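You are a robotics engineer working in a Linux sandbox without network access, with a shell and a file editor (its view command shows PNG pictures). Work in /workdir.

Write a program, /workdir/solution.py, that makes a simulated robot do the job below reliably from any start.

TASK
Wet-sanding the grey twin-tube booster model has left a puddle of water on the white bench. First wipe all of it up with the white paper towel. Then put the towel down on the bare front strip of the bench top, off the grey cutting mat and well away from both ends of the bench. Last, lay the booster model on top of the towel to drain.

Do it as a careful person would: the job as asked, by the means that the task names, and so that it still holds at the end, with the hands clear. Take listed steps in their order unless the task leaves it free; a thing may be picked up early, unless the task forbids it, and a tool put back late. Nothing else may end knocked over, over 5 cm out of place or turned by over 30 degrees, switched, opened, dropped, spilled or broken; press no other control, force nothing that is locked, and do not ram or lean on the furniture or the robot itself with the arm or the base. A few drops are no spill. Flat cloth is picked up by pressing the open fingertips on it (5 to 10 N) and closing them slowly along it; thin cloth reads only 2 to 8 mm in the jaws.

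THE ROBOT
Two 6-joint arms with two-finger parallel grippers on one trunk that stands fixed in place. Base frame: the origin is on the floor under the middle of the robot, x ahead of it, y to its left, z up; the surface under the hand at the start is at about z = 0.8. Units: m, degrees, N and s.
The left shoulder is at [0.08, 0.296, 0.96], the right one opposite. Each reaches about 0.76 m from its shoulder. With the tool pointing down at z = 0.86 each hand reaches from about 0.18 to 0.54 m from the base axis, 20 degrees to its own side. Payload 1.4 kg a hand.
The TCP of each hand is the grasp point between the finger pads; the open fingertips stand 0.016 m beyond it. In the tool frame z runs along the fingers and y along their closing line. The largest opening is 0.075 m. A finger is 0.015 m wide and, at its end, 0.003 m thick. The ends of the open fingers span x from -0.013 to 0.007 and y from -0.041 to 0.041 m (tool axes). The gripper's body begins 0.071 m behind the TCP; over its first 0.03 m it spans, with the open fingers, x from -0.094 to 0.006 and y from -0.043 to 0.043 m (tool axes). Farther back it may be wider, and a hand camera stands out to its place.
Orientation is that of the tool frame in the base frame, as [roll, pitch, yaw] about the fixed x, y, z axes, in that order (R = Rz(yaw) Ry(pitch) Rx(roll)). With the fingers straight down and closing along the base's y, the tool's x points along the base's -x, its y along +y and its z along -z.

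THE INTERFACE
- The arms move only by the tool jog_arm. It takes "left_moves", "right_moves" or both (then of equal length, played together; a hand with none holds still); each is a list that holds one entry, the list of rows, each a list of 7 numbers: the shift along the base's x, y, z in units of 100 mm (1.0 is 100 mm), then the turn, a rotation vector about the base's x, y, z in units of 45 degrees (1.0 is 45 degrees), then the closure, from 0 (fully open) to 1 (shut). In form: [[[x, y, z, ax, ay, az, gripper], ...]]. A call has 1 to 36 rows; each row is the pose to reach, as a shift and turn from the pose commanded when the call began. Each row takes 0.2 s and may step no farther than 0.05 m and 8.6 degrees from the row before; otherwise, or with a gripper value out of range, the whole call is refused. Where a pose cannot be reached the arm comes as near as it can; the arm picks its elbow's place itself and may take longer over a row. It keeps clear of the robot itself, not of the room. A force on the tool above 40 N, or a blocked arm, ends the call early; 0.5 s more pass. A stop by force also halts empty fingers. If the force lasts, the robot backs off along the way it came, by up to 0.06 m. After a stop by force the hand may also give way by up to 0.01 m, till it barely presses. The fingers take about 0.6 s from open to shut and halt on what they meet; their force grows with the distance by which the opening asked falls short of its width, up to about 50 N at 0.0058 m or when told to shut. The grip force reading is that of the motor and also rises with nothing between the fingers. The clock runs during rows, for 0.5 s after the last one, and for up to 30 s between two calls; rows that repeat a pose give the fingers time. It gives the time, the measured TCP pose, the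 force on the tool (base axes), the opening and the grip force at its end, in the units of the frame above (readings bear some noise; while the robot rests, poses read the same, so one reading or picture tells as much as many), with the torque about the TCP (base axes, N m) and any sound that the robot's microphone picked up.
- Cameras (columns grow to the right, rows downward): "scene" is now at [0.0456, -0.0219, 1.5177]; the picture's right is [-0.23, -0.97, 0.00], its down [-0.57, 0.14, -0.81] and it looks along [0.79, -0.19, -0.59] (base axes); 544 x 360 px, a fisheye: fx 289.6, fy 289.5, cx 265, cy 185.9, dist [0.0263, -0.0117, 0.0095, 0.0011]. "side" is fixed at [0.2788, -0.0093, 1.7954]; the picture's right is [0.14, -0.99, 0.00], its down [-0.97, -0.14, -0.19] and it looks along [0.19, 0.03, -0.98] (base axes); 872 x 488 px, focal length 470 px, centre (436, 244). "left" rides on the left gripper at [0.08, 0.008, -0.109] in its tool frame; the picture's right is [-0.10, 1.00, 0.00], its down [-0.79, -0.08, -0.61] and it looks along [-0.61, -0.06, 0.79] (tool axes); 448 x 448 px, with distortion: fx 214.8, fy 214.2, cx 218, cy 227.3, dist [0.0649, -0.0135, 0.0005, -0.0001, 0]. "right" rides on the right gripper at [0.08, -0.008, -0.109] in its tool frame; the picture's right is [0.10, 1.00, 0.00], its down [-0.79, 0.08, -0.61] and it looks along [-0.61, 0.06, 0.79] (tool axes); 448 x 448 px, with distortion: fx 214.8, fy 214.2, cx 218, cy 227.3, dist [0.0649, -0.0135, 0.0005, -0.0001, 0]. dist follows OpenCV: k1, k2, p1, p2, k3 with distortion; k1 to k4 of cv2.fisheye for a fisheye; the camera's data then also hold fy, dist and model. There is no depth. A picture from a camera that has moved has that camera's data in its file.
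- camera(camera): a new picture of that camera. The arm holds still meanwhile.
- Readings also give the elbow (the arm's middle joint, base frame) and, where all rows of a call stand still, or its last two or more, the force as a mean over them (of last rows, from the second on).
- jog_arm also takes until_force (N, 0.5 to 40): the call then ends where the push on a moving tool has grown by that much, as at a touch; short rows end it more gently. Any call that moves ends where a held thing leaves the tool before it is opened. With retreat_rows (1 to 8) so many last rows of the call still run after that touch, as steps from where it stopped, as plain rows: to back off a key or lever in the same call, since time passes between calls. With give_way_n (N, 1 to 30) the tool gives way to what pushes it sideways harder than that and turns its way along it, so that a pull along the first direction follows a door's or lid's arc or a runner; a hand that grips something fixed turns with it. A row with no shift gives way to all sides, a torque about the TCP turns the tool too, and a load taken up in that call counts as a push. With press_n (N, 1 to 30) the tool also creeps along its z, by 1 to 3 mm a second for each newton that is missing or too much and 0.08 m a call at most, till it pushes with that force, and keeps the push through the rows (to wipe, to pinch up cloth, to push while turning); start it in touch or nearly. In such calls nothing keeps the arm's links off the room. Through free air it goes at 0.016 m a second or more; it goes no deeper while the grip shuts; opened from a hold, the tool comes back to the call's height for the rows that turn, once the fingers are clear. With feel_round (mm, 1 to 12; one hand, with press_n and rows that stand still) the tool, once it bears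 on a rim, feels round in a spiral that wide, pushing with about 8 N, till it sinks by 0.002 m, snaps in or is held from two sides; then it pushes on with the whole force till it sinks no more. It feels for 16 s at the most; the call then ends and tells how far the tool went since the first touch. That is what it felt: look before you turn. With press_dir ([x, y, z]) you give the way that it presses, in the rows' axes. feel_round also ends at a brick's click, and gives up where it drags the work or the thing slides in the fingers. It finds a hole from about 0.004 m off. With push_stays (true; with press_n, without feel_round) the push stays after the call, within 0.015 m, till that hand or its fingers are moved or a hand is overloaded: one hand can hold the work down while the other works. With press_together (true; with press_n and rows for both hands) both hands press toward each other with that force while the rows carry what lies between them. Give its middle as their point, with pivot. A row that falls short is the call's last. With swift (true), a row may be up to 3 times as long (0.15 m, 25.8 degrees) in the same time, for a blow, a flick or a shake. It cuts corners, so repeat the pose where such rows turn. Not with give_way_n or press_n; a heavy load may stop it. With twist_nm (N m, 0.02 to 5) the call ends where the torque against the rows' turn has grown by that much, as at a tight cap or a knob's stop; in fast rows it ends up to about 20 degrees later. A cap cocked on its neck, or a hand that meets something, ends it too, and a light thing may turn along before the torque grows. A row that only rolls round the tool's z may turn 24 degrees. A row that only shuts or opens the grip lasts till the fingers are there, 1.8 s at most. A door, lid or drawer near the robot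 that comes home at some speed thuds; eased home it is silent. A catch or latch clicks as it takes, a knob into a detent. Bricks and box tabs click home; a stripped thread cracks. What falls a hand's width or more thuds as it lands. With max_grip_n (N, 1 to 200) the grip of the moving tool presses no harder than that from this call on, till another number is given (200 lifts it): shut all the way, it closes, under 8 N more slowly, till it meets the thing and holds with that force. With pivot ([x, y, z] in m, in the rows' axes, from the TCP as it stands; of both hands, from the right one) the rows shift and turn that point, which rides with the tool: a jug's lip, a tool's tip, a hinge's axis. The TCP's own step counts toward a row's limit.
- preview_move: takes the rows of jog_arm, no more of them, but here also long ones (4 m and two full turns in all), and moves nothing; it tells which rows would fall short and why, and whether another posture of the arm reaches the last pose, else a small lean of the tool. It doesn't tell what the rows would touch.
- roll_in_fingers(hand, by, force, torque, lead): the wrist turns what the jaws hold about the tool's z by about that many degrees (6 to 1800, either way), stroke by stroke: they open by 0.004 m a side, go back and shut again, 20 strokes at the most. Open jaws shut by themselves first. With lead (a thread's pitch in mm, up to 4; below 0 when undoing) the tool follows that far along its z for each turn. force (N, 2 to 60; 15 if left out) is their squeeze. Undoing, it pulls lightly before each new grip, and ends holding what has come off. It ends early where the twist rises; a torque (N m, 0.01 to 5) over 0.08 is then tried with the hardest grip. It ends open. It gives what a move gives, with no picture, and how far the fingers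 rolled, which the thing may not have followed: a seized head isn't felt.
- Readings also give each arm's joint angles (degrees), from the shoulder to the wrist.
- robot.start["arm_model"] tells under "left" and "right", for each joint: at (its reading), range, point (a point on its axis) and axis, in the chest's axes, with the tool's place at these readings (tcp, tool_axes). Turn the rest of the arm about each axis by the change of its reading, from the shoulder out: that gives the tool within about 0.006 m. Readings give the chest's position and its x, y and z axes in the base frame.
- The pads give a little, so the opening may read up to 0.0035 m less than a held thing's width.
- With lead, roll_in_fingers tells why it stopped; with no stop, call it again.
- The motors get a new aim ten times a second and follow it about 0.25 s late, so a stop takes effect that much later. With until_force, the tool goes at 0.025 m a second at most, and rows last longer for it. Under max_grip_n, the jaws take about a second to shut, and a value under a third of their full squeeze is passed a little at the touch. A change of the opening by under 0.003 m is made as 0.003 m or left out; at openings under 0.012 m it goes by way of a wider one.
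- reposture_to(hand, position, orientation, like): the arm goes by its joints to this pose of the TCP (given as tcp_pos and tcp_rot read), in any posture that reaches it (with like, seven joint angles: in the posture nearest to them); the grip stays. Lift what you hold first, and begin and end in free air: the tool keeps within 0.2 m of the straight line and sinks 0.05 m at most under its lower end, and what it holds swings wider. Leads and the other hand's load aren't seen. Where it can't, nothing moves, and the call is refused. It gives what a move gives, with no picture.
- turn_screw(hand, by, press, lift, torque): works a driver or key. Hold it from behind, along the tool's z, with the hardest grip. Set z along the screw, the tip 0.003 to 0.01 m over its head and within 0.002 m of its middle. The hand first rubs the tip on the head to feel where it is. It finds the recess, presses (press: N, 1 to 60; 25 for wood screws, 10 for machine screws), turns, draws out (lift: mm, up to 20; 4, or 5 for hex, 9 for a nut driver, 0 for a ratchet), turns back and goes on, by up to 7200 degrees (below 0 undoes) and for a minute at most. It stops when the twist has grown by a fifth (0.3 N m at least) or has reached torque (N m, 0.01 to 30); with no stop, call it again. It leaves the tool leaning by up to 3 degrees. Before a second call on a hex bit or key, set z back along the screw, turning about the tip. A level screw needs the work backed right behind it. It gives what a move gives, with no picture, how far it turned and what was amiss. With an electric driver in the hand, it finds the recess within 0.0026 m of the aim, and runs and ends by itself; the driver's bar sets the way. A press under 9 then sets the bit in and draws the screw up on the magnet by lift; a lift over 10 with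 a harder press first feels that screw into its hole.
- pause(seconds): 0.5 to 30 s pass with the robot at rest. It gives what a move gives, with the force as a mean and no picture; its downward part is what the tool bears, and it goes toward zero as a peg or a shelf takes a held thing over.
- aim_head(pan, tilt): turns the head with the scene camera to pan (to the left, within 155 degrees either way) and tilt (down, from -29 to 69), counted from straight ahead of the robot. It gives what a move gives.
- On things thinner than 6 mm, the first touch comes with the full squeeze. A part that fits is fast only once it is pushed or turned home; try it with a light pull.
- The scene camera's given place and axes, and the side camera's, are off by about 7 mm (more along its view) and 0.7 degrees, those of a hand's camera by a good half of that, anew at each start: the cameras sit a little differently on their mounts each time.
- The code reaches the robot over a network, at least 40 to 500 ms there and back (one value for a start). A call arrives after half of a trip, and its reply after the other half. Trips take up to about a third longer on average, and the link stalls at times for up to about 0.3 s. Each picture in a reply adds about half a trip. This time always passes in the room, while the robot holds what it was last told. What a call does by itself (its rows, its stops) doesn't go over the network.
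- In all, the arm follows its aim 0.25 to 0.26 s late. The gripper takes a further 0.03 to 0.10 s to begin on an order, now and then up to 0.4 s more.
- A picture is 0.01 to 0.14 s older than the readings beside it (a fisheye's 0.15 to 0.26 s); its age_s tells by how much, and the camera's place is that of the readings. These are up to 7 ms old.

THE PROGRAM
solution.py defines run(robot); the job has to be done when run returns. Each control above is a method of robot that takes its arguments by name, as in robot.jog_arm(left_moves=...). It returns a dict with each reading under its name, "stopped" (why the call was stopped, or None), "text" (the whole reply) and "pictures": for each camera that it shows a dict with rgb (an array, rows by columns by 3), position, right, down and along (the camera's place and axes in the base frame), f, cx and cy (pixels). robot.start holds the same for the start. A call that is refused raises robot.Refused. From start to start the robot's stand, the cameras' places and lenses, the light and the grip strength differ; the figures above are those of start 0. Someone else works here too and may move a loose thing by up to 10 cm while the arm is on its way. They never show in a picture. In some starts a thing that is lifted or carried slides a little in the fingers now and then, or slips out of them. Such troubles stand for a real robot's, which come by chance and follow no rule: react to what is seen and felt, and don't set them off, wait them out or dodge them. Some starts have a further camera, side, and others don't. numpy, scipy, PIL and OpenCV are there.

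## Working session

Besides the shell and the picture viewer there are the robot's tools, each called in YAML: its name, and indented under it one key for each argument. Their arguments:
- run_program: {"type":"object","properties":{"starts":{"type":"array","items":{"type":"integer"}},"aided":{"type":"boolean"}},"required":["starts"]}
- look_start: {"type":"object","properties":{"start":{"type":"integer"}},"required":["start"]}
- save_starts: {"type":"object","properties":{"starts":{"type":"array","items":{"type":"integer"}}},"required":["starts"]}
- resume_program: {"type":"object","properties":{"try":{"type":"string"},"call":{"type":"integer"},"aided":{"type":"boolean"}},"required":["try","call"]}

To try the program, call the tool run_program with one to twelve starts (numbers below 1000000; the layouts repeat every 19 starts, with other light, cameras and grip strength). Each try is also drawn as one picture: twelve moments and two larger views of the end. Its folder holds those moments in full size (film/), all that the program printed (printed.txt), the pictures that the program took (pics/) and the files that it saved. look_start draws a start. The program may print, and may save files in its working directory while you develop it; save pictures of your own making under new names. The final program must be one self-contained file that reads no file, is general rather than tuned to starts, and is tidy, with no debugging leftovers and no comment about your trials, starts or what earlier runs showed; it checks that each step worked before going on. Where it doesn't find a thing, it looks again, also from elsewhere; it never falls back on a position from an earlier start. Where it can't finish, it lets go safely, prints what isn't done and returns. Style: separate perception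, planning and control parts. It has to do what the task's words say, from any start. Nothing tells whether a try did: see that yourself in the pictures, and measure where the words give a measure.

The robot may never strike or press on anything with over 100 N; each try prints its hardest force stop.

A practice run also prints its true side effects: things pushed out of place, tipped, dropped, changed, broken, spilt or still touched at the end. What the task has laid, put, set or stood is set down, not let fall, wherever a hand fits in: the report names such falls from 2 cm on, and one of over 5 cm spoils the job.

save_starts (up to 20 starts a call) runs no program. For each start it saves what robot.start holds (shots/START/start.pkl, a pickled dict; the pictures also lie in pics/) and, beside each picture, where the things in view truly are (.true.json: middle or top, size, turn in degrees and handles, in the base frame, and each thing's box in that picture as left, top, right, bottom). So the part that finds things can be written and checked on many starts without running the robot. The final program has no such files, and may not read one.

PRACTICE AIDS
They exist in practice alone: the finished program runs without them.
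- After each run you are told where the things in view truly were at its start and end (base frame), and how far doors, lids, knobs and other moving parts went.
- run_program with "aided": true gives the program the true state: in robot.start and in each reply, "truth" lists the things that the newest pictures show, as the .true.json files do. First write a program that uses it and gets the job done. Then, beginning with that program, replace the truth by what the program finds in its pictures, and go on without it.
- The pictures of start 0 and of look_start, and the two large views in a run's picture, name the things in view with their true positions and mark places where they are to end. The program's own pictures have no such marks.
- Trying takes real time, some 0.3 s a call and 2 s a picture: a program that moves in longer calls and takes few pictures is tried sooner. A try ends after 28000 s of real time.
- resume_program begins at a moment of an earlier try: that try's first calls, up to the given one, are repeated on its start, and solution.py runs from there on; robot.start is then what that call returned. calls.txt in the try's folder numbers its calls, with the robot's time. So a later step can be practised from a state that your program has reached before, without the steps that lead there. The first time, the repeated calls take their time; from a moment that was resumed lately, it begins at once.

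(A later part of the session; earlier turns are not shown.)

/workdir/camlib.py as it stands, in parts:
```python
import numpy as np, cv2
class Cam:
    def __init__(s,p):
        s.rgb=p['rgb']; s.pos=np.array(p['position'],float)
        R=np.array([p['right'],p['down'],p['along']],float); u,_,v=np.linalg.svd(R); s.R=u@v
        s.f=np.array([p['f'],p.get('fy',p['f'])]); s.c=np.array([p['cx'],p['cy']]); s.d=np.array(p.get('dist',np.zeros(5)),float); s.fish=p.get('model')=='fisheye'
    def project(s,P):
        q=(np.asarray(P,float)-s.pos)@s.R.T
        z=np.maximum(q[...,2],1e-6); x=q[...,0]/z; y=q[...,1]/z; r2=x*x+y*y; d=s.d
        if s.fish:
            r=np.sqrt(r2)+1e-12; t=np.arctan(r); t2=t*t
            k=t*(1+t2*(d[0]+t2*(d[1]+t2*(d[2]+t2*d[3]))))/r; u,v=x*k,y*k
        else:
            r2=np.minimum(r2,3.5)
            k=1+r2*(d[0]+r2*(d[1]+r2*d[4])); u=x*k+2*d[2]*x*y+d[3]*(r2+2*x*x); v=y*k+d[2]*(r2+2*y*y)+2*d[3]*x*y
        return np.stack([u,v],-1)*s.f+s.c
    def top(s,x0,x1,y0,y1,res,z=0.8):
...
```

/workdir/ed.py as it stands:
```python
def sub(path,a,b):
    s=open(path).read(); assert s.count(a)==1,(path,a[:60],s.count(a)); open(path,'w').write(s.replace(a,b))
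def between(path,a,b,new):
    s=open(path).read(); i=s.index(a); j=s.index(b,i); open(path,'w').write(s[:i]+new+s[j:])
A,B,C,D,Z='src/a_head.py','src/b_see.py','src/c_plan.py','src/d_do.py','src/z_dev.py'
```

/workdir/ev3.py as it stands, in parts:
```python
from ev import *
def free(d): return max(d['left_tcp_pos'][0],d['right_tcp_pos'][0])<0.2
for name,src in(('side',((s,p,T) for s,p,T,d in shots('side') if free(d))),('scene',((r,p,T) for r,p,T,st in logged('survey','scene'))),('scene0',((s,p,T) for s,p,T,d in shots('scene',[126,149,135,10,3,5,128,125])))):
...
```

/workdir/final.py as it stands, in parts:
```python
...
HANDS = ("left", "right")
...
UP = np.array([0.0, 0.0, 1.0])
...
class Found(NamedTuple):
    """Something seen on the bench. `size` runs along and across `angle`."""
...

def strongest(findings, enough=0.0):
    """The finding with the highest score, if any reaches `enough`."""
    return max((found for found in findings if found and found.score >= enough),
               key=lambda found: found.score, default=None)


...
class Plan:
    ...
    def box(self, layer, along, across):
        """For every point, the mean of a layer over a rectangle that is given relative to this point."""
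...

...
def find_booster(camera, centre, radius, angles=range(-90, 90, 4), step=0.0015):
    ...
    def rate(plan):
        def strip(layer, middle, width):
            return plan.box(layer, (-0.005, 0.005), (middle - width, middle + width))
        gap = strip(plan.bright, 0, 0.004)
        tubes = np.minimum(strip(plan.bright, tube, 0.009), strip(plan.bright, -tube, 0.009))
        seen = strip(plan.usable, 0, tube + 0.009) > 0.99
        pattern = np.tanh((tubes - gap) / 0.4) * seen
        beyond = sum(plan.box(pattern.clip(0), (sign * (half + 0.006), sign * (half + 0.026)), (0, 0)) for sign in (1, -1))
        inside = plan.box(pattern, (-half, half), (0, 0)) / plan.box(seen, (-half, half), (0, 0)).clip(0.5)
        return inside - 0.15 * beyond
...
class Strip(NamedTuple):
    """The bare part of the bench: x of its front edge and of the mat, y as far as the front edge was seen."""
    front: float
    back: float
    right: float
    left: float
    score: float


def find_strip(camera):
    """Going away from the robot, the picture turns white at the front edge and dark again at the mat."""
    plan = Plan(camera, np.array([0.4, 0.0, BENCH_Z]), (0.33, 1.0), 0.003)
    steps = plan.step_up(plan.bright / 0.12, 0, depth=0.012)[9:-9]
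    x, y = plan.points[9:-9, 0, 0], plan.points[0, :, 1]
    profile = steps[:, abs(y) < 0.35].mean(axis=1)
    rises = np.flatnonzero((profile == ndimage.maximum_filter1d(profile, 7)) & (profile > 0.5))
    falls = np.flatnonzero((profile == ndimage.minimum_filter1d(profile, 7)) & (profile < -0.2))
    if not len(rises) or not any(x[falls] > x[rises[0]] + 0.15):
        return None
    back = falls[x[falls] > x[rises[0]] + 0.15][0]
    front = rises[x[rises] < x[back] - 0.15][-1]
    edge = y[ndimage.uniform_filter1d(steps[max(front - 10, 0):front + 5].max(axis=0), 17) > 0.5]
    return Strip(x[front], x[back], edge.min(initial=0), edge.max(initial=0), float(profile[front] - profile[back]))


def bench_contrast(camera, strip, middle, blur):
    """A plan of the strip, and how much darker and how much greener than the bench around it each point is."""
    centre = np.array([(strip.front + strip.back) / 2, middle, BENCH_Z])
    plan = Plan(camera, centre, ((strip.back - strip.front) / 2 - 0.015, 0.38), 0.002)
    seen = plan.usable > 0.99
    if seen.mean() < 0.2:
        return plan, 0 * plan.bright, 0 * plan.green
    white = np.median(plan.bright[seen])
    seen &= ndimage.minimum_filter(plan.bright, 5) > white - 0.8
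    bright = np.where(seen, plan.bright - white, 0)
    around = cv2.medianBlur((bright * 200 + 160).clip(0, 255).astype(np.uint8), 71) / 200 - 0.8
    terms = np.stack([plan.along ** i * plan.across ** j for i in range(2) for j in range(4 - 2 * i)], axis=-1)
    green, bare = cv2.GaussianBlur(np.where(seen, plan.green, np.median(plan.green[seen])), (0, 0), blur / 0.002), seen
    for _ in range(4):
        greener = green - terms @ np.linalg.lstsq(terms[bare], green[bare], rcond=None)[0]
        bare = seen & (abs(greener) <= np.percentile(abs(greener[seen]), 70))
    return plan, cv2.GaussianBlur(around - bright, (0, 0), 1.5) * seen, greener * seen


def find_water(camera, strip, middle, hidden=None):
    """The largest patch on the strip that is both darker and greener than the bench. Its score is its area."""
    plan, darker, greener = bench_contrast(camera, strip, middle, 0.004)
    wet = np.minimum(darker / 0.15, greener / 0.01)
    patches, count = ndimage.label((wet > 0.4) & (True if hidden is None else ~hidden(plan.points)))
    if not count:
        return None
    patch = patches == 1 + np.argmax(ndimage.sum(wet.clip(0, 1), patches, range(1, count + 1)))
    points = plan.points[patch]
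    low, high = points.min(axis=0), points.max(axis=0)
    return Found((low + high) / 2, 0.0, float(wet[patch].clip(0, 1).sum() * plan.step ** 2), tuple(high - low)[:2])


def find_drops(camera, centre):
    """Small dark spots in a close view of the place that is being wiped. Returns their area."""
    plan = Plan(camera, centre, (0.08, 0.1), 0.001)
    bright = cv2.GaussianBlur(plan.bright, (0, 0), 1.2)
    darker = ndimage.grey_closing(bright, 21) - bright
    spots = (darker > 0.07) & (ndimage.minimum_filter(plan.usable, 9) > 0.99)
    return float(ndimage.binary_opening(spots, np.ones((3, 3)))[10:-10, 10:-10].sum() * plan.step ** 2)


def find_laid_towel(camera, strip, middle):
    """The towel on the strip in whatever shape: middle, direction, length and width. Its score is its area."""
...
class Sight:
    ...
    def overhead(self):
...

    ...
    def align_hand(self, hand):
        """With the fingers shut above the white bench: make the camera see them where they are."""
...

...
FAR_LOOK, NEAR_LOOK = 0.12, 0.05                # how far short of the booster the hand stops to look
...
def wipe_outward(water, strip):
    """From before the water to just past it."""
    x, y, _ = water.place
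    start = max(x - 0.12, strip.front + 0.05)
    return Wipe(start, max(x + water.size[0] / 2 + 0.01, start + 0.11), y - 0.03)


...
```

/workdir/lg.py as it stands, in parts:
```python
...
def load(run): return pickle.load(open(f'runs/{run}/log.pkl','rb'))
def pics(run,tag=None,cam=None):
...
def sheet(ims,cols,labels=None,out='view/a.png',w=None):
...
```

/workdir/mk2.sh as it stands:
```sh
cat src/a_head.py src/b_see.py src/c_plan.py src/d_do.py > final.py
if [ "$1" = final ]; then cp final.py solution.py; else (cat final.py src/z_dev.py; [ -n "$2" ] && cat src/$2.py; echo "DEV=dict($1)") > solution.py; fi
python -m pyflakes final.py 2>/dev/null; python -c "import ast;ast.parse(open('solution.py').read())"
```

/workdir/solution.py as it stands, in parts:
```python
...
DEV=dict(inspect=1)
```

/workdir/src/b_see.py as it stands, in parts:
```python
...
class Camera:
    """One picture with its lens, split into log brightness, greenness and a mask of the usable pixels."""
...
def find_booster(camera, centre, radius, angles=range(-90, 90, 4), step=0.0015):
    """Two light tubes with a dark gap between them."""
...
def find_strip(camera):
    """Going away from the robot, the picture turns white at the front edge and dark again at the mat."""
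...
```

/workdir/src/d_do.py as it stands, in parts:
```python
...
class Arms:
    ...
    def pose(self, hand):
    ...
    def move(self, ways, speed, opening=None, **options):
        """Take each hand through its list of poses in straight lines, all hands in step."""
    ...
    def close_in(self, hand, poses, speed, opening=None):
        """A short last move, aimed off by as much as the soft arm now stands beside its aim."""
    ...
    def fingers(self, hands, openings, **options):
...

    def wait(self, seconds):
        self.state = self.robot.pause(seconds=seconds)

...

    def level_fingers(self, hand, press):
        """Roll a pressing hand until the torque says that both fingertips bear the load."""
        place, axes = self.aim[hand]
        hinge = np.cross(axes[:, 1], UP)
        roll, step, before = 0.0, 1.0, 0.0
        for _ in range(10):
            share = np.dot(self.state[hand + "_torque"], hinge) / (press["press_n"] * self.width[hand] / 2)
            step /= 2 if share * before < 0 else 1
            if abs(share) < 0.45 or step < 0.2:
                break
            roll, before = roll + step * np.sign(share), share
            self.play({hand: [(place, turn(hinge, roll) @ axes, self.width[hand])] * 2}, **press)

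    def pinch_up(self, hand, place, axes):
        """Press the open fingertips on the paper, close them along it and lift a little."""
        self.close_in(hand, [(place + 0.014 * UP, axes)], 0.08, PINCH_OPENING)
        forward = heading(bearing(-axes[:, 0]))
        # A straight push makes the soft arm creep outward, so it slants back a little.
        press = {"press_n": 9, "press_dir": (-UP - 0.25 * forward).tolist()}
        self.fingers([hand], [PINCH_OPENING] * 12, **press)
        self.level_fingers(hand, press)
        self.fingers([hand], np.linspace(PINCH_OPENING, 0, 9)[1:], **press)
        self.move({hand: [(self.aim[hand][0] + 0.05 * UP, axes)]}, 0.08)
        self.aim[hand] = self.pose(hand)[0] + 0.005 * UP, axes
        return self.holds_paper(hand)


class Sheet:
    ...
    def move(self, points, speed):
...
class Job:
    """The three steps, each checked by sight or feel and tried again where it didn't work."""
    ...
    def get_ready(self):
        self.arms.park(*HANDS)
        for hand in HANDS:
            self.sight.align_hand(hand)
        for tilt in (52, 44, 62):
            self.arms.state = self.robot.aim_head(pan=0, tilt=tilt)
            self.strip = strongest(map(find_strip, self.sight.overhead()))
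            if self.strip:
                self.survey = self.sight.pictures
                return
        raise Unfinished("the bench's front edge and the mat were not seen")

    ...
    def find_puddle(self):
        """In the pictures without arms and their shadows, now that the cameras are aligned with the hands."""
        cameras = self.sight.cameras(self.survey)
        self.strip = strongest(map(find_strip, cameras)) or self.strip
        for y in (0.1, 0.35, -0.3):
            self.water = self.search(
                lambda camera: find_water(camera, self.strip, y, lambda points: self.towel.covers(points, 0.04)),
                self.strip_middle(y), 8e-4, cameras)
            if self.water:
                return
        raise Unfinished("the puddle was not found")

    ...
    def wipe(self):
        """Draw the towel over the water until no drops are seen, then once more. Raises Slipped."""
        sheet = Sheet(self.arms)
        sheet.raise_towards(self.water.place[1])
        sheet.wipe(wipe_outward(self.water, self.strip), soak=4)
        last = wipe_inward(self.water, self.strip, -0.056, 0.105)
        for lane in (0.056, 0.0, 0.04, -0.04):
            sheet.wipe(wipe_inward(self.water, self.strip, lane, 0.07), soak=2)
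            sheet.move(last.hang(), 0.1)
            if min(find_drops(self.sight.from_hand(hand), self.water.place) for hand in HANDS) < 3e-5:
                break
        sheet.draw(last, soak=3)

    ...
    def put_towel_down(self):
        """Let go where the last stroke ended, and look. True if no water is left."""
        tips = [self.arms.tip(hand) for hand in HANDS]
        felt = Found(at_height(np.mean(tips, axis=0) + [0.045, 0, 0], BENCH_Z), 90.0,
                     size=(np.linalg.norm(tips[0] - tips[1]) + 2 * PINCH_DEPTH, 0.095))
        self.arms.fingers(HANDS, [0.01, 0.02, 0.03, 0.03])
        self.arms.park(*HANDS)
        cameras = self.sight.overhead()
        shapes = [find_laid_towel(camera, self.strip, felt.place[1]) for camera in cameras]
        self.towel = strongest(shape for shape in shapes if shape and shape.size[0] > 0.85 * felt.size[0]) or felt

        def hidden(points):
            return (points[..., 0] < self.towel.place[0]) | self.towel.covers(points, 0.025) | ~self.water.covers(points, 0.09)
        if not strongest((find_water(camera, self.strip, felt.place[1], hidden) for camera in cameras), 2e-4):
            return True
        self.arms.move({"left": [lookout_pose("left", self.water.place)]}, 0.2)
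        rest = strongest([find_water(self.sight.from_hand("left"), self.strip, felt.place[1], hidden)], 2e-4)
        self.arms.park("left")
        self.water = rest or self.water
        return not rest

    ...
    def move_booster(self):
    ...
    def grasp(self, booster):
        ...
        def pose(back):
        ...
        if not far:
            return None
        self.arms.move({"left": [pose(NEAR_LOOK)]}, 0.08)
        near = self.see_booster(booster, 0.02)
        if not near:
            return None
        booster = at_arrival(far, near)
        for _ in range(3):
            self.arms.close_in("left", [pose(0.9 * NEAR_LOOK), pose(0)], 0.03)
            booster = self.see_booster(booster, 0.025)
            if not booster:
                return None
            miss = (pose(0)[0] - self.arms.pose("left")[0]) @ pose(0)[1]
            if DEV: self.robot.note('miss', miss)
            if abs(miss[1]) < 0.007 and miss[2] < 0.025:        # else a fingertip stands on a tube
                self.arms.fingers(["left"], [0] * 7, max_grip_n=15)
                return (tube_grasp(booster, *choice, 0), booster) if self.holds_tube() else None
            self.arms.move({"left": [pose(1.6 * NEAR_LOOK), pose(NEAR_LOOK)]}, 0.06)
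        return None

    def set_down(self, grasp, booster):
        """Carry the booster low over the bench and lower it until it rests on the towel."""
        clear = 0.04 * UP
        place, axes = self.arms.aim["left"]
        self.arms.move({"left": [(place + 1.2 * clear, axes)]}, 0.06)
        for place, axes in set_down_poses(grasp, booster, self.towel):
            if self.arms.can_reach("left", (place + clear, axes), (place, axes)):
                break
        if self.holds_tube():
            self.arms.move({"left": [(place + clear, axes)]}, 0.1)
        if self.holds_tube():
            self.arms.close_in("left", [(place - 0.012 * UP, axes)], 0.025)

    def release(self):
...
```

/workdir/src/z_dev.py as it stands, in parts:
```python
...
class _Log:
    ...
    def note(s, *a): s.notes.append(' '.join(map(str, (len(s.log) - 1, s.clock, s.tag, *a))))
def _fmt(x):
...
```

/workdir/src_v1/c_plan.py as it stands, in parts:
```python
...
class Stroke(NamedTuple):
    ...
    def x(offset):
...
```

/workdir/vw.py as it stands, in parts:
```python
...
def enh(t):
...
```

View /workdir/runs/039_start35/film.png

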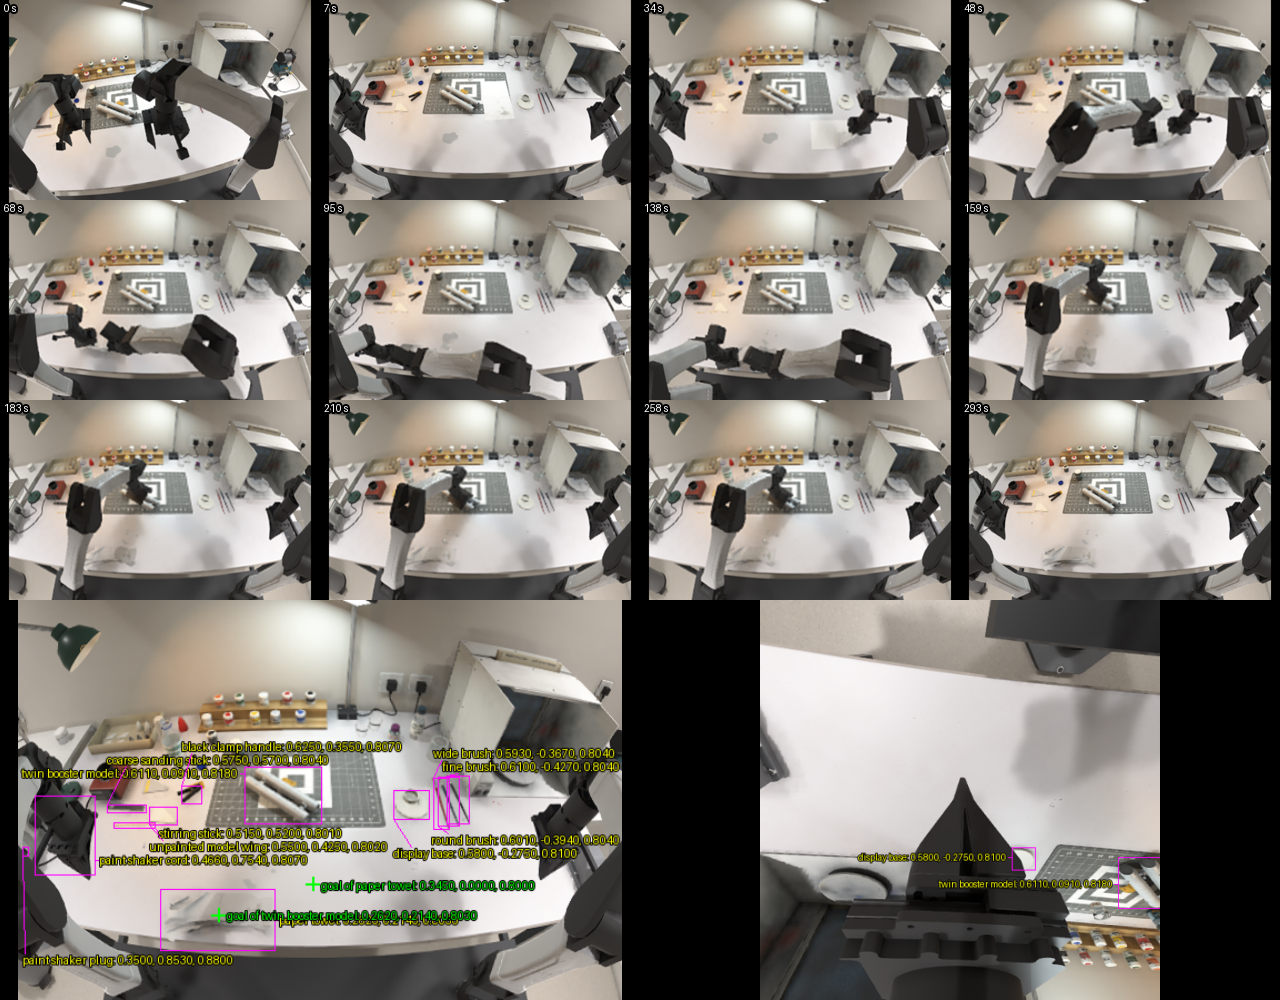

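```bash
cd /workdir && for s in 35 41 42 43; do grep "find_puddle find" runs/039_start$s/notes.txt; done; python - <<'E'
from lg import *
from camlib import Cam
from vw import enh
ims=[]
for c in('scene','side'):
    t=Cam(pics('039_start35','get_ready',c)[0][2]).top(0.17,0.55,-0.35,0.55,0.002); a,b=enh(t); ims+=[t,a,b]
for s in(35,41,42,43): ims.append(cv2.resize(pics(f'039_start{s}','grasp','left')[2][2]['rgb'][:300],(450,300)) if (cv2:=__import__('cv2')) else 0)
sheet(ims[:6],3,out='view/a.png'); sheet(ims[6:],4,out='view/b.png',w=400)
E
```

```text
19 33.9 find_puddle find_strip scene [ 0.193  0.499 -0.831  0.81   1.447]
19 33.9 find_puddle find_strip side [ 0.157  0.502 -0.933  0.687  1.45 ]
19 33.9 find_puddle find_water scene (0.182,0.270) a0 s0.00399 [0.022 0.324]
19 33.9 find_puddle find_water side (0.365,0.127) a0 s0.00306 [0.06  0.074]
19 26.7 find_puddle find_strip scene [ 0.193  0.505 -0.693  0.837  1.428]
19 26.7 find_puddle find_strip side [ 0.16   0.502 -0.087  0.48   0.98 ]
19 26.7 find_puddle find_water scene (0.365,0.173) a0 s0.00314 [0.064 0.074]
19 26.7 find_puddle find_water side (0.363,0.171) a0 s0.00322 [0.064 0.074]
19 28.5 find_puddle find_strip scene [ 0.199  0.508 -0.858  0.852  1.486]
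19 28.5 find_puddle find_strip side [ 0.169  0.511 -0.762  0.969  1.278]
19 28.5 find_puddle find_water scene (0.368,0.083) a0 s0.00257 [0.058 0.074]
19 28.5 find_puddle find_water side (0.374,0.083) a0 s0.00269 [0.058 0.07 ]
19 32.0 find_puddle find_strip scene [ 0.199  0.505 -0.669  0.807  1.449]
19 32.0 find_puddle find_strip side [ 0.163  0.508 -0.066  0.48   1.038]
19 32.0 find_puddle find_water scene (0.368,0.130) a0 s0.00298 [0.06  0.076]
19 32.0 find_puddle find_water side (0.370,0.133) a0 s0.0032 [0.06  0.074]
```

View /workdir/view/a.png

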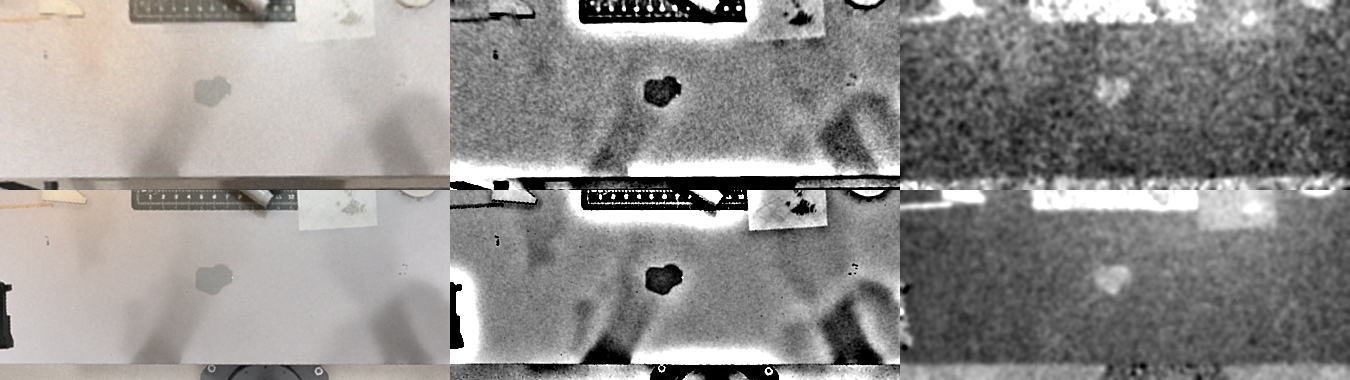

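View /workdir/view/b.png

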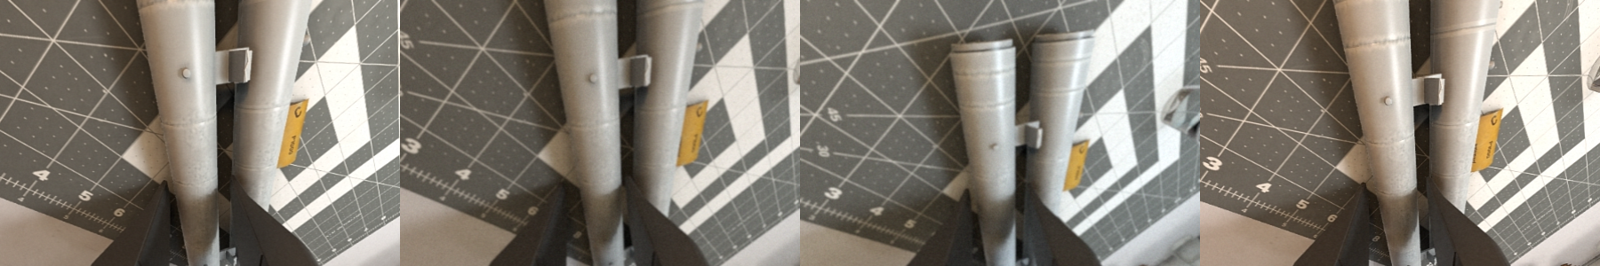

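```bash
cd /workdir && python - <<'E'
from ed import *
sub(B,"plan.box(seen, (-half, half), (0, 0)).clip(0.5)","plan.box(seen, (-half, half), (0, 0)).clip(0.3)")
between(B,'def find_water(','def find_drops','''def find_water(camera, strip, middle, hidden=None):
    """The largest patch within the strip that is both darker and greener than the bench. Its score is its area."""
    plan, darker, greener = bench_contrast(camera, strip, middle, 0.004)
    wet = np.minimum(darker / 0.15, greener / 0.01)
    patches, count = ndimage.label((wet > 0.4) & (True if hidden is None else ~hidden(plan.points)))
    inner = np.setdiff1d(np.arange(1, count + 1), patches[[0, -1]])
    if not len(inner):
        return None
    patch = patches == inner[np.argmax(ndimage.sum(wet.clip(0, 1), patches, inner))]
    points = plan.points[patch]
    low, high = points.min(axis=0), points.max(axis=0)
    return Found((low + high) / 2, 0.0, float(wet[patch].clip(0, 1).sum() * plan.step ** 2), tuple(high - low)[:2])


''')
sub(B,'''    left: float
    score: float
''','''    left: float
''')
sub(B,''', float(profile[front] - profile[back]))''',''')''')
sub(B,'''def bench_contrast(''','''def first_strip(cameras):
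    """The head's camera comes first: it looks at the bench's dark front face."""
    return next(filter(None, map(find_strip, cameras)), None)


def bench_contrast(''')
sub(D,'strongest(map(find_strip, self.sight.overhead()))','first_strip(self.sight.overhead())')
sub(D,'strongest(map(find_strip, cameras)) or','first_strip(cameras) or')
sub(C,'start + 0.11), y - 0.03)','start + 0.11), y + 0.035)')
sub(D,'''-0.056, 0.105)
        for lane in (0.056, 0.0, 0.04, -0.04):''','''-0.06, 0.105)
        for lane in (-0.02, -0.045, 0.0, -0.06):''')
sub(D,'''        self.towel = strongest(shape for shape in shapes if shape and shape.size[0] > 0.85 * felt.size[0]) or felt
''','''        self.towel = strongest(shape for shape in shapes if shape and shape.is_like(felt, 0.045)) or felt
''')
sub(B,'''

def strongest(''','''
    def is_like(self, other, tolerance):
        return max(abs(np.r_[self.place - other.place, np.subtract(self.size, other.size)])) < tolerance


def strongest(''')
sub(D,'''    def wait(self''','''    def touch(self, hand, way):
        """Creep on until the hand or what it holds rests lightly on the bench."""
        self.fingers([hand], [self.width[hand]] * 6, press_n=3, press_dir=way.tolist())
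        self.aim[hand] = self.pose(hand)[0], self.aim[hand][1]

    def wait(self''')
sub(D,'[pose(0.9 * NEAR_LOOK), pose(0)], 0.03)','[pose(0.9 * NEAR_LOOK), pose(0.004)], 0.03)')
sub(D,'''                self.arms.fingers(["left"], [0] * 7, max_grip_n=15)
''','''                self.arms.touch("left", pose(0)[1][:, 2])
                self.arms.fingers(["left"], [0] * 7, max_grip_n=15)
''')
sub(D,'''            self.arms.close_in("left", [(place - 0.012 * UP, axes)], 0.025)
''','''            self.arms.close_in("left", [(place + 0.003 * UP, axes)], 0.025)
            self.arms.touch("left", -UP)
''')
E
python - <<'E'
import sys; sys.path.insert(0,'/workdir')
from lg import *
L=load('039_start42')
for i,(t,n,r) in enumerate(L[1:20],1):
    if n=='jog_arm' and t in('pinch_up','level_fingers'): print(i,t,r['right_tcp_pos'],r['text'][:330].replace('\n',' | '))
E
grep -n "take_second_corner ->\|put_towel_down shifts\|move_booster find_booster side" runs/039_start4[123]/notes.txt | cut -c1-100 | head -20
```

```text
14 pinch_up [0.4915, -0.1183, 0.8315] clock: 11.7 | left_tcp_pos: [0.248, 0.4493, 0.9988] | left_tcp_rot: [179.7, -0.2, -179.7] | left_ft_force: [-1.3, -1.9, -0.7] | left_torque: [0.05, 0.0, 0.01] | left_opening: 0.0 | left_grip_force: 40.1 | left_joint angles: [-32.6, 0.9, 0.0, 99.4, 79.6, 90.3, -32.3] | left_elbow: [0.0799, 0.3128, 1.2238] | right_tcp_pos: [0.4915, -0.1183, 0.8315]
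15 pinch_up [0.4933, -0.1168, 0.8184] clock: 14.7 | left_tcp_pos: [0.2481, 0.4493, 0.9989] | left_tcp_rot: [179.7, -0.1, -179.7] | left_ft_force: [-0.8, -1.3, -1.1] | left_mean force: [-0.97, -1.08, -0.96] | left_torque: [0.04, 0.02, 0.01] | left_opening: 0.0 | left_grip_force: 40.7 | left_joint angles: [-32.6, 0.9, 0.0, 99.4, 79.6, 90.3, -32.3] | left_elbow: [0.0799, 0.3128, 1.2238]
16 level_fingers [0.4951, -0.116, 0.8178] clock: 15.7 | left_tcp_pos: [0.2483, 0.4494, 0.9987] | left_tcp_rot: [179.7, -0.1, -179.7] | left_ft_force: [-1.0, -0.8, -1.3] | left_torque: [0.03, 0.02, 0.02] | left_opening: 0.0 | left_grip_force: 40.0 | left_joint angles: [-32.6, 0.9, 0.0, 99.4, 79.6, 90.3, -32.3] | left_elbow: [0.0799, 0.3128, 1.2238] | right_tcp_pos: [0.4951, -0.116, 0.8178
17 pinch_up [0.5001, -0.1134, 0.8177] clock: 19.5 | left_tcp_pos: [0.2483, 0.4494, 0.9987] | left_tcp_rot: [179.7, -0.1, -179.7] | left_ft_force: [-1.1, -1.6, -0.4] | left_mean force: [-1.04, -0.76, -0.68] | left_torque: [0.05, 0.01, 0.05] | left_opening: 0.0 | left_grip_force: 39.7 | left_joint angles: [-32.6, 0.9, 0.0, 99.4, 79.6, 90.3, -32.3] | left_elbow: [0.0799, 0.3128, 1.2238]
18 pinch_up [0.4751, -0.1219, 0.8208] clock: 20.9 | left_tcp_pos: [0.2484, 0.4494, 0.9987] | left_tcp_rot: [179.7, -0.1, -179.7] | left_ft_force: [-0.4, -1.3, -0.8] | left_torque: [0.06, -0.04, 0.02] | left_opening: 0.0 | left_grip_force: 39.7 | left_joint angles: [-32.6, 0.9, 0.0, 99.4, 79.6, 90.3, -32.3] | left_elbow: [0.0799, 0.3128, 1.2238] | right_tcp_pos: [0.4751, -0.1219, 0.82
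runs/039_start41/notes.txt:29:32 44.3 take_second_corner -> right None
runs/039_start41/notes.txt:39:54 110.5 put_towel_down shifts {'scene': array([-14.,  -2.,   0.]), 's
runs/039_start41/notes.txt:41:59 115.5 move_booster find_booster side (0.597,0.147) a55 s0.952 []
runs/039_start41/notes.txt:48:71 133.8 move_booster find_booster side (0.596,0.147) a55 s0.956 []
runs/039_start41/notes.txt:55:83 152.1 move_booster find_booster side (0.595,0.148) a54 s0.95 []
runs/039_start41/notes.txt:62:95 170.7 move_booster find_booster side (0.595,0.148) a55 s0.951 []
runs/039_start41/notes.txt:69:107 188.7 move_booster find_booster side (0.595,0.148) a55 s0.953 []
runs/039_start41/notes.txt:76:119 207.2 move_booster find_booster side (0.593,0.153) a53 s0.966 []
runs/039_start42/notes.txt:29:32 44.7 take_second_corner -> right None
runs/039_start42/notes.txt:38:54 114.2 put_towel_down shifts {'scene': array([15.,  7.,  0.]), 'side
runs/039_start42/notes.txt:40:59 119.8 move_booster find_booster side (0.614,0.053) a54 s0.938 []
runs/039_start42/notes.txt:47:71 138.7 move_booster find_booster side (0.618,0.050) a52 s0.932 []
runs/039_start42/notes.txt:54:83 157.6 move_booster find_booster side (0.620,0.048) a51 s0.933 []
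runs/039_start42/notes.txt:61:95 176.5 move_booster find_booster side (0.620,0.049) a51 s0.949 []
runs/039_start42/notes.txt:68:107 195.5 move_booster find_booster side (0.619,0.047) a51 s0.935 []
runs/039_start42/notes.txt:75:119 214.4 move_booster find_booster side (0.620,0.047) a51 s0.952 []
runs/039_start43/notes.txt:29:30 51.7 take_second_corner -> right None
runs/039_start43/notes.txt:38:52 115.9 put_towel_down shifts {'scene': array([ 0., -5.,  0.]), 'side
runs/039_start43/notes.txt:40:57 120.9 move_booster find_booster side (0.606,0.092) a54 s0.966 []
runs/039_start43/notes.txt:47:69 139.3 move_booster find_booster side (0.607,0.091) a54 s0.964 []
```

```bash
cd /workdir && python - <<'E'
from lg import *
L=load('039_start42')
for i in (15,16,17,18):
    t,n,r=L[i]; print(i,[x for x in r['text'].split('\n') if not x.startswith(('left_','right_j','right_e','chest','head'))])
import glob
print()
for d in sorted(glob.glob('runs/03[79]*')):
    L=load(d[5:]); o=[]
    idx=[i for i,(t,n,r) in enumerate(L) if t=='pinch_up' and n=='jog_arm']
    for h,k in(('right',idx[:4]),('left',idx[4:8])):
        a,b=np.array(L[k[-2]][2][h+'_tcp_pos']),np.array(L[k[-1]][2][h+'_tcp_pos']); o.append('%s z%.3f d%s F%s'%(h[0],a[2],((b-a)*1000).round(),L[k[-1]][2][h+'_ft_force'][2]))
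    w=[r for t,n,r in L[1:] if t=='wipe' and n=='jog_arm'][-1]; p=[r for t,n,r in L[1:] if t=='put_towel_down' and n=='jog_arm'][-1]
    print(d[5:],*o,'wipe z',w['left_tcp_pos'][2],w['right_tcp_pos'][2],'park',((np.array(p['left_tcp_pos'])-[.25,.45,1])*1000).round(),((np.array(p['right_tcp_pos'])-[.25,-.45,1])*1000).round())
E
```

```text
15 ['clock: 14.7', 'right_tcp_pos: [0.4933, -0.1168, 0.8184]', 'right_tcp_rot: [180.0, 22.8, -176.0]', 'right_ft_force: [3.3, 1.4, 9.0]', 'right_mean force: [2.67, 0.72, 7.07]', 'right_torque: [-0.21, 0.12, 0.02]', 'right_opening: 0.0504', 'right_grip_force: 0.0', "right joints allow a turn about the tool's z of: [100.0, -140.0]"]
16 ['clock: 15.7', 'right_tcp_pos: [0.4951, -0.116, 0.8178]', 'right_tcp_rot: [-179.6, 23.5, -175.8]', 'right_ft_force: [-3.1, -1.1, 9.0]', 'right_torque: [0.02, 0.01, -0.02]', 'right_opening: 0.0504', 'right_grip_force: 0.0', "right joints allow a turn about the tool's z of: [100.0, -140.0]"]
17 ['clock: 19.5', 'right_tcp_pos: [0.5001, -0.1134, 0.8177]', 'right_tcp_rot: [-180.0, 25.2, -176.0]', 'right_ft_force: [0.2, 1.0, 13.0]', 'right_mean force: [0.79, -0.31, 11.09]', 'right_torque: [-0.07, 0.1, 0.03]', 'right_opening: 0.0018', 'right_grip_force: 52.3', "right joints allow a turn about the tool's z of: [100.0, -140.0]"]
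18 ['clock: 20.9', 'right_tcp_pos: [0.4751, -0.1219, 0.8208]', 'right_tcp_rot: [-178.8, 18.9, -175.5]', 'right_ft_force: [-0.1, -0.1, -3.3]', 'right_torque: [-0.02, -0.08, 0.0]', 'right_opening: 0.0018', 'right_grip_force: 51.7', "right joints allow a turn about the tool's z of: [100.0, -140.0]"]

037_start35 r z0.815 d[-26. -12.   3.] F-2.2 l z0.826 d[-12.  19.   5.] F-2.1 wipe z 0.8227 0.8223 park [ 4. -3.  3.] [1. 6. 3.]
037_start36 r z0.817 d[-20. -10.   3.] F-1.2 l z0.813 d[-12.  25.   5.] F-1.5 wipe z 0.8189 0.8205 park [-2.  2. -1.] [-1.  2.  1.]
037_start37 r z0.817 d[-23. -11.   3.] F-2.2 l z0.816 d[-8. 20.  9.] F-1.9 wipe z 0.8204 0.825 park [-2. -0. -1.] [1. 5. 5.]
037_start38 r z0.823 d[-18. -10.  12.] F-2.5 l z0.823 d[-15.  19.  10.] F-3.2 wipe z 0.8236 0.8314 park [ 3. -2.  3.] [-3.  1. -9.]
037_start39 r z0.812 d[-29.  -9.   5.] F-2.0 l z0.821 d[-11.  19.   7.] F-1.6 wipe z 0.8222 0.8257 park [ 3. -2.  0.] [0. 2. 5.]
037_start40 r z0.823 d[-18. -12.   5.] F-1.9 l z0.819 d[-8. 18.  4.] F-2.0 wipe z 0.8235 0.8298 park [-5.  4. -2.] [-11. -18. -10.]
039_start35 r z0.815 d[-24. -12.   4.] F-2.6 l z0.826 d[-12.  16.   7.] F-1.4 wipe z 0.824 0.8201 park [ 1. -2.  4.] [ 1.  2. -6.]
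039_start41 r z0.814 d[-22. -10.   4.] F-3.3 l z0.819 d[-9. 16. 12.] F-2.6 wipe z 0.8209 0.8235 park [ 4. -2.  1.] [2. 3. 5.]
039_start42 r z0.818 d[-25.  -8.   3.] F-3.3 l z0.817 d[-14.  21.   4.] F-3.6 wipe z 0.8217 0.825 park [ 0. -1.  2.] [3. 4. 6.]
039_start43 r z0.816 d[-25. -10.   3.] F-2.8 l z0.821 d[-15.  22.   3.] F-2.4 wipe z 0.8234 0.8207 park [ 3. -4.  3.] [-3.  4.  0.]
```

```bash
cd /workdir && python - <<'E'
from ed import *
between(D,'    def touch(','    def wait(self','''    def relax(self, hand, way):
        """Take the aim back to where the hand has come to rest along `way`, so that it no longer pushes."""
        place, axes = self.aim[hand]
        self.move({hand: [(place - way * max((place - self.pose(hand)[0]) @ way, 0), axes)]}, 0.05)

''')
sub(D,'[pose(0.9 * NEAR_LOOK), pose(0.004)], 0.03)','[pose(0.9 * NEAR_LOOK), pose(-0.008)], 0.03)')
sub(D,'self.arms.touch("left", pose(0)[1][:, 2])','self.arms.relax("left", pose(0)[1][:, 2])')
sub(D,'''[(place + 0.003 * UP, axes)], 0.025)
            self.arms.touch("left", -UP)''','''[(place - 0.016 * UP, axes)], 0.025)
            self.arms.relax("left", -UP)''')
sub(D,'self.aim[hand][0] + 0.05 * UP','self.aim[hand][0] + 0.06 * UP')
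E
cat > src/x_boo.py <<'E'

def _run(robot):
    j=Job(robot); j.sight.shifts={k:np.array(v)/1000 for k,v in DEV['shifts'].items()}
    for h in HANDS: j.sight.align_hand(h)
    cams=j.sight.overhead(); j.strip=first_strip(cams); j.survey=j.sight.pictures
    j.towel=strongest(find_laid_towel(c,j.strip,0.08) for c in cams); robot.note('towel',_fmt(j.towel))
    j.move_booster()
E
grep -h "shifts" runs/039_start42/notes.txt runs/037_start35/notes.txt;  sh mk2.sh "shifts=dict(scene=(15,7,0),side=(9,7,0))" x_boo; sed -n 55,59p runs/039_start42/calls.txt
```

```text
54 114.2 put_towel_down shifts {'scene': array([15.,  7.,  0.]), 'side': array([18.,  1.,  0.])} towel (0.324,0.030) a90 s0.0168 [0.256 0.075]
52 113.2 put_towel_down shifts {'scene': array([  3., -13.,   0.]), 'side': array([ -2., -12.,   0.])} towel (0.316,0.060) a87 s0.0246 [0.261 0.096]
55 117.2 s jog_arm
56 117.3 s camera
57 119.8 s jog_arm
58 119.8 s camera
59 120.0 s camera
```

resume_program:
  try: "039_start42"
  call: 57

```text
start 42: the program ran to its end; ended at 178 s after 44 calls; force stops 0; side effects: none; picture: runs/040_start42/film.png
truly, at the start (base frame, m): paper towel middle [0.61, -0.16, 0.802], its own corners [[0.475, -0.246, 0.803], [0.754, -0.229, 0.803], [0.745, -0.074, 0.802], [0.466, -0.091, 0.803]], 100% lying open; bench front top [0.345, -0.05, 0.8], turned -90.0 degrees; twin booster model middle [0.603, 0.046, 0.818], turned -126.0 degrees; display base middle [0.58, -0.325, 0.81], turned -90.0 degrees; unpainted model wing middle [0.55, 0.375, 0.802], turned -95.0 degrees; black clamp handle middle [0.625, 0.305, 0.807], turned to -0.0 degrees (shut 0.0, open 40.0); curled sandpaper middle [0.66, 0.023, 0.804], its own corners [[0.66, 0.052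, 0.802], [0.634, 0.012, 0.802], [0.661, -0.006, 0.802], [0.687, 0.035, 0.802]], 100% lying open; spring clamp middle [0.637, 0.317, 0.807], turned -52.0 degrees; flat sandpaper middle [0.656, 0.301, 0.8], its own corners [[0.629, 0.316, 0.8], [0.651, 0.271, 0.8], [0.682, 0.286, 0.8], [0.66, 0.331, 0.8]], 100% lying open; cutting mat middle [0.672, 0.001, 0.801], turned -90.0 degrees; stirring stick middle [0.515, 0.47, 0.801], turned -87.0 degrees; wide brush middle [0.593, -0.417, 0.804], turned 1.0 degrees
truly, at the end (base frame, m): paper towel middle [0.302, 0.027, 0.802], its own corners [[0.359, -0.086, 0.8], [0.352, 0.154, 0.8], [0.242, 0.131, 0.8], [0.255, -0.082, 0.804]], 46% lying open; bench front top [0.345, -0.05, 0.8], turned -90.0 degrees; twin booster model middle [0.318, 0.028, 0.817], turned -83.0 degrees; stirring stick middle [0.515, 0.47, 0.801], turned -87.0 degrees; unpainted model wing middle [0.55, 0.375, 0.802], turned -95.0 degrees; paint shaker plug middle [0.35, 0.803, 0.88], turned 0.0 degrees; paint shaker cord middle [0.466, 0.704, 0.807]; coarse sanding stick middle [0.575, 0.52, 0.804], turned -93.0 degrees; wide brush middle [0.593, -0.417, 0.804], turned 1.0 degrees; round brush middle [0.601, -0.444, 0.804], turned 4.0 degrees; display base middle [0.58, -0.325, 0.81], turned -90.0 degrees; fine brush middle [0.61, -0.477, 0.804], turned 7.0 degrees; booth light switch middle [0.604, -0.564, 0.831], turned to -13.0 degrees (shut -13.0, open 13.0); reflector lamp plug middle [0.465, 0.803, 0.88], turned 0.0 degrees; vice jaw middle [0.282, -0.84, 0.85], slid to 0.0 (shut 0.0, open 0.08); vice screw bar middle [0.195, -0.84, 0.846], turned to 0.0 degrees (shut 0.0, open 200.0)
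truly, parts that move: black clamp handle turns from 0 (shut) to 40 (open) degrees: -0 at the start, -0 to -0 on the way, -0 at the end; booth fan switch turns from -13 (shut) to 13 (open) degrees: -13 at the start, -13 to -13 on the way, -13 at the end; shaker switch turns from -13 (shut) to 13 (open) degrees: -13 at the start, -13 to -13 on the way, -13 at the end; vice jaw slides from 0 (shut) to 80 (open) mm: 0 at the start, 0 to 0 on the way, 0 at the end; vice screw bar turns from 0 (shut) to 200 (open) degrees: 0 at the start, 0 to 0 on the way, 0 at the end; booth light switch turns from -13 (shut) to 13 (open) degrees: -13 at the start, -13 to -13 on the way, -13 at the end
{'grasp': 2, 'set_down': 2, 'release': 2} cuts 0 real 100
```

```bash
cd /workdir && cat runs/040_start42/notes.txt; cat > tr.py <<'E'
from lg import *
import sys
L=load(sys.argv[1]); h=sys.argv[4] if len(sys.argv)>4 else 'left'
for i in range(int(sys.argv[2]),min(len(L),int(sys.argv[3]))):
    t,n,r=L[i]
    if n in('jog_arm','pause'): print(i,t,r['clock'],r[h+'_tcp_pos'],r[h+'_tcp_rot'],r[h+'_ft_force'],r[h+'_opening'],r[h+'_grip_force'],[x for x in r['text'].split('\n') if 'sound' in x or 'heard' in x or 'thud' in x] or '')
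E
python tr.py 040_start42 5 45
```

```text
4 0  find_strip scene [ 0.211  0.52  -0.855  0.852]
4 0  find_laid_towel scene (0.323,0.030) a91 s0.0169 [0.268 0.072]
4 0  find_laid_towel side (0.314,0.037) a91 s0.0159 [0.257 0.068]
4 0  towel (0.323,0.030) a91 s0.0169 [0.268 0.072]
6 0 move_booster find_booster scene (0.628,0.052) a56 s0.892 []
6 0 move_booster find_booster side (0.605,0.057) a55 s0.934 []
9 126.2 grasp find_booster hand (0.603,0.038) a45 s0.977 []
11 128.0 grasp find_booster hand (0.604,0.036) a47 s0.99 []
13 131.1 grasp find_booster hand (0.607,0.030) a49 s0.985 []
13 131.1 grasp miss [-0.005  0.001  0.003]
15 135.3 grasp ->  ...
20 144.6 set_down ->  None
23 151.0 release ->  None
25 151.0 move_booster find_booster scene (0.329,0.021) a-82 s0.923 []
25 151.0 move_booster find_booster side (0.318,0.026) a-81 s0.919 []
28 155.4 grasp find_booster hand (0.333,0.013) a-88 s0.962 []
30 157.2 grasp find_booster hand (0.334,0.006) a-86 s0.965 []
32 160.2 grasp find_booster hand (0.338,-0.002) a-85 s0.981 []
32 160.2 grasp miss [-0.     0.003  0.006]
34 164.4 grasp ->  ...
39 170.7 set_down ->  None
42 177.2 release ->  None
44 177.2 move_booster find_booster scene (0.332,0.032) a-83 s0.912 []
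44 177.2 move_booster find_booster side (0.320,0.038) a-84 s0.913 []
44 177.2 move_booster ->  None
8 grasp 126.2 [0.5474, 0.1036, 0.9405] [159.9, -0.4, 55.6] [-9.9, 4.9, -2.8] 0.0455 0.0 
10 grasp 128.0 [0.5782, 0.0838, 0.874] [160.1, -0.1, 45.3] [-5.7, 2.3, 0.4] 0.0455 0.1 
12 grasp 131.1 [0.5995, 0.0671, 0.8257] [159.7, -0.2, 46.8] [-13.9, 6.8, 4.2] 0.0455 0.2 
14 grasp 132.3 [0.5994, 0.0676, 0.8267] [159.6, -0.3, 46.8] [7.1, -2.9, 1.2] 0.0455 0.1 
15 grasp 135.3 [0.5982, 0.0682, 0.825] [159.7, -0.4, 46.8] [5.7, -2.0, -0.3] 0.0299 12.1 
16 set_down 136.9 [0.5929, 0.0706, 0.8557] [161.9, 0.4, 46.7] [-0.2, 0.1, -3.0] 0.0299 12.6 
18 set_down 140.8 [0.2943, 0.0316, 0.8591] [160.6, -0.5, 90.7] [3.2, -3.8, -1.3] 0.0299 11.7 
19 set_down 143.6 [0.2957, 0.0283, 0.8269] [158.7, 0.2, 90.8] [-2.4, 3.3, 5.4] 0.0299 12.2 
20 set_down 144.6 [0.2948, 0.0298, 0.8276] [158.9, -0.2, 90.8] [-1.2, 1.7, 0.2] 0.0299 12.0 
21 release 146.0 [0.2943, 0.0309, 0.8274] [159.4, -0.3, 90.9] [-0.5, 1.4, 0.6] 0.0418 0.0 
22 release 147.8 [0.2686, 0.0324, 0.8874] [160.4, -1.3, 90.8] [1.9, -2.7, -1.9] 0.0418 0.0 
23 release 151.0 [0.2488, 0.4518, 1.0006] [179.5, -0.4, -180.0] [-4.9, -3.5, -3.7] 0.0 40.2 
27 grasp 155.4 [0.2586, 0.0161, 0.9368] [160.4, 0.1, 98.4] [-1.9, 7.5, -1.1] 0.0462 0.1 
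29 grasp 157.2 [0.2871, 0.0202, 0.8759] [159.6, 0.3, 92.0] [0.5, -1.7, 2.6] 0.0462 0.0 
31 grasp 160.2 [0.3024, 0.019, 0.8275] [159.6, 0.3, 93.7] [-4.3, 0.4, 9.6] 0.0462 0.1 
33 grasp 161.4 [0.302, 0.0187, 0.8283] [159.6, 0.4, 93.7] [0.2, -1.2, 0.0] 0.0462 0.1 
34 grasp 164.4 [0.3009, 0.0196, 0.8281] [159.8, 0.1, 93.7] [-0.3, 1.1, 0.3] 0.0299 9.5 
35 set_down 165.9 [0.2989, 0.0244, 0.8675] [160.6, -1.4, 93.8] [0.1, -0.6, -3.0] 0.0299 9.7 
37 set_down 166.8 [0.2931, 0.0329, 0.8619] [160.4, -0.9, 91.5] [2.4, -4.3, -0.2] 0.0299 9.6 
38 set_down 169.7 [0.3005, 0.0284, 0.8264] [157.7, -0.1, 91.6] [-0.3, 0.7, 5.5] 0.0299 9.8 
39 set_down 170.7 [0.2996, 0.0292, 0.827] [158.2, -0.4, 91.4] [-1.2, 4.1, 0.2] 0.0299 9.7 
40 release 172.2 [0.2975, 0.0299, 0.8277] [158.8, -0.8, 91.2] [0.9, -0.3, -0.2] 0.042 0.0 
41 release 174.1 [0.2711, 0.0321, 0.8874] [159.8, -1.4, 91.2] [0.9, 0.0, -2.7] 0.042 0.1 
42 release 177.2 [0.2489, 0.4512, 0.9994] [179.9, -0.2, 180.0] [-4.3, -3.8, -3.2] 0.0 34.4 
```

```bash
cd /workdir && cat > ev4.py <<'E'
import glob,re,sys
from lg import *
exec(open('src/a_head.py').read()+open('src/b_see.py').read()+open('src/c_plan.py').read())
ims=[]
for d in sorted(glob.glob('runs/03[67]*')+glob.glob('runs/040*')):
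    run=d[5:]; L=load(run)
    S=pics(run,None,'scene'); strip=find_strip(Camera(S[0][2]))
    o=[]
    for c in('scene','side'):
        P=[p for p in pics(run,'move_booster',c)]
        c0,c1=Camera(P[0][2]),Camera(P[-1][2])
        t0=find_laid_towel(c0,strip,0.08); t1=find_laid_towel(c1,strip,0.08); b=find_booster(c1,t0.place,0.05)
        f=lambda t:'None' if not t else '(%.3f,%.3f) %s'%(*t.place[:2],np.round(t.size,3))
        o.append(f(t0)+' -> '+f(t1))
        plan,dk,g=bench_contrast(c1,strip,t0.place[1],0.006); ims.append(np.clip(100+g[::-1,::-1][:,70:-70]*6000,0,255).astype(np.uint8))
    print(run,*o,sep=' | ')
sheet(ims,4,w=360)
E
python ev4.py
```

```text
036_start34 | (0.311,0.034) [0.271 0.084] -> (0.313,0.035) [0.264 0.093] | (0.315,0.020) [0.271 0.085] -> (0.313,0.025) [0.261 0.097]
037_start35 | (0.314,0.080) [0.256 0.088] -> (0.322,0.077) [0.263 0.114] | (0.318,0.072) [0.259 0.097] -> (0.322,0.072) [0.263 0.101]
037_start36 | (0.301,0.066) [0.264 0.075] -> (0.309,0.064) [0.265 0.104] | (0.310,0.066) [0.266 0.078] -> (0.309,0.069) [0.26  0.105]
037_start37 | (0.307,0.079) [0.25  0.083] -> (0.289,0.074) [0.241 0.044] | (0.314,0.081) [0.254 0.088] -> (0.314,0.091) [0.248 0.107]
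037_start38 | (0.313,0.140) [0.261 0.068] -> (0.318,0.144) [0.249 0.081] | (0.313,0.143) [0.269 0.076] -> (0.285,0.139) [0.267 0.035]
037_start39 | (0.315,0.028) [0.261 0.083] -> (0.316,0.035) [0.258 0.097] | (0.317,0.021) [0.261 0.085] -> (0.318,0.030) [0.269 0.098]
037_start40 | (0.335,0.091) [0.251 0.075] -> (0.319,0.078) [0.241 0.038] | (0.324,0.082) [0.256 0.081] -> (0.327,0.072) [0.253 0.092]
040_start42 | (0.308,0.022) [0.267 0.075] -> (0.316,0.023) [0.253 0.091] | (0.307,0.027) [0.25  0.071] -> (0.307,0.038) [0.262 0.097]
```

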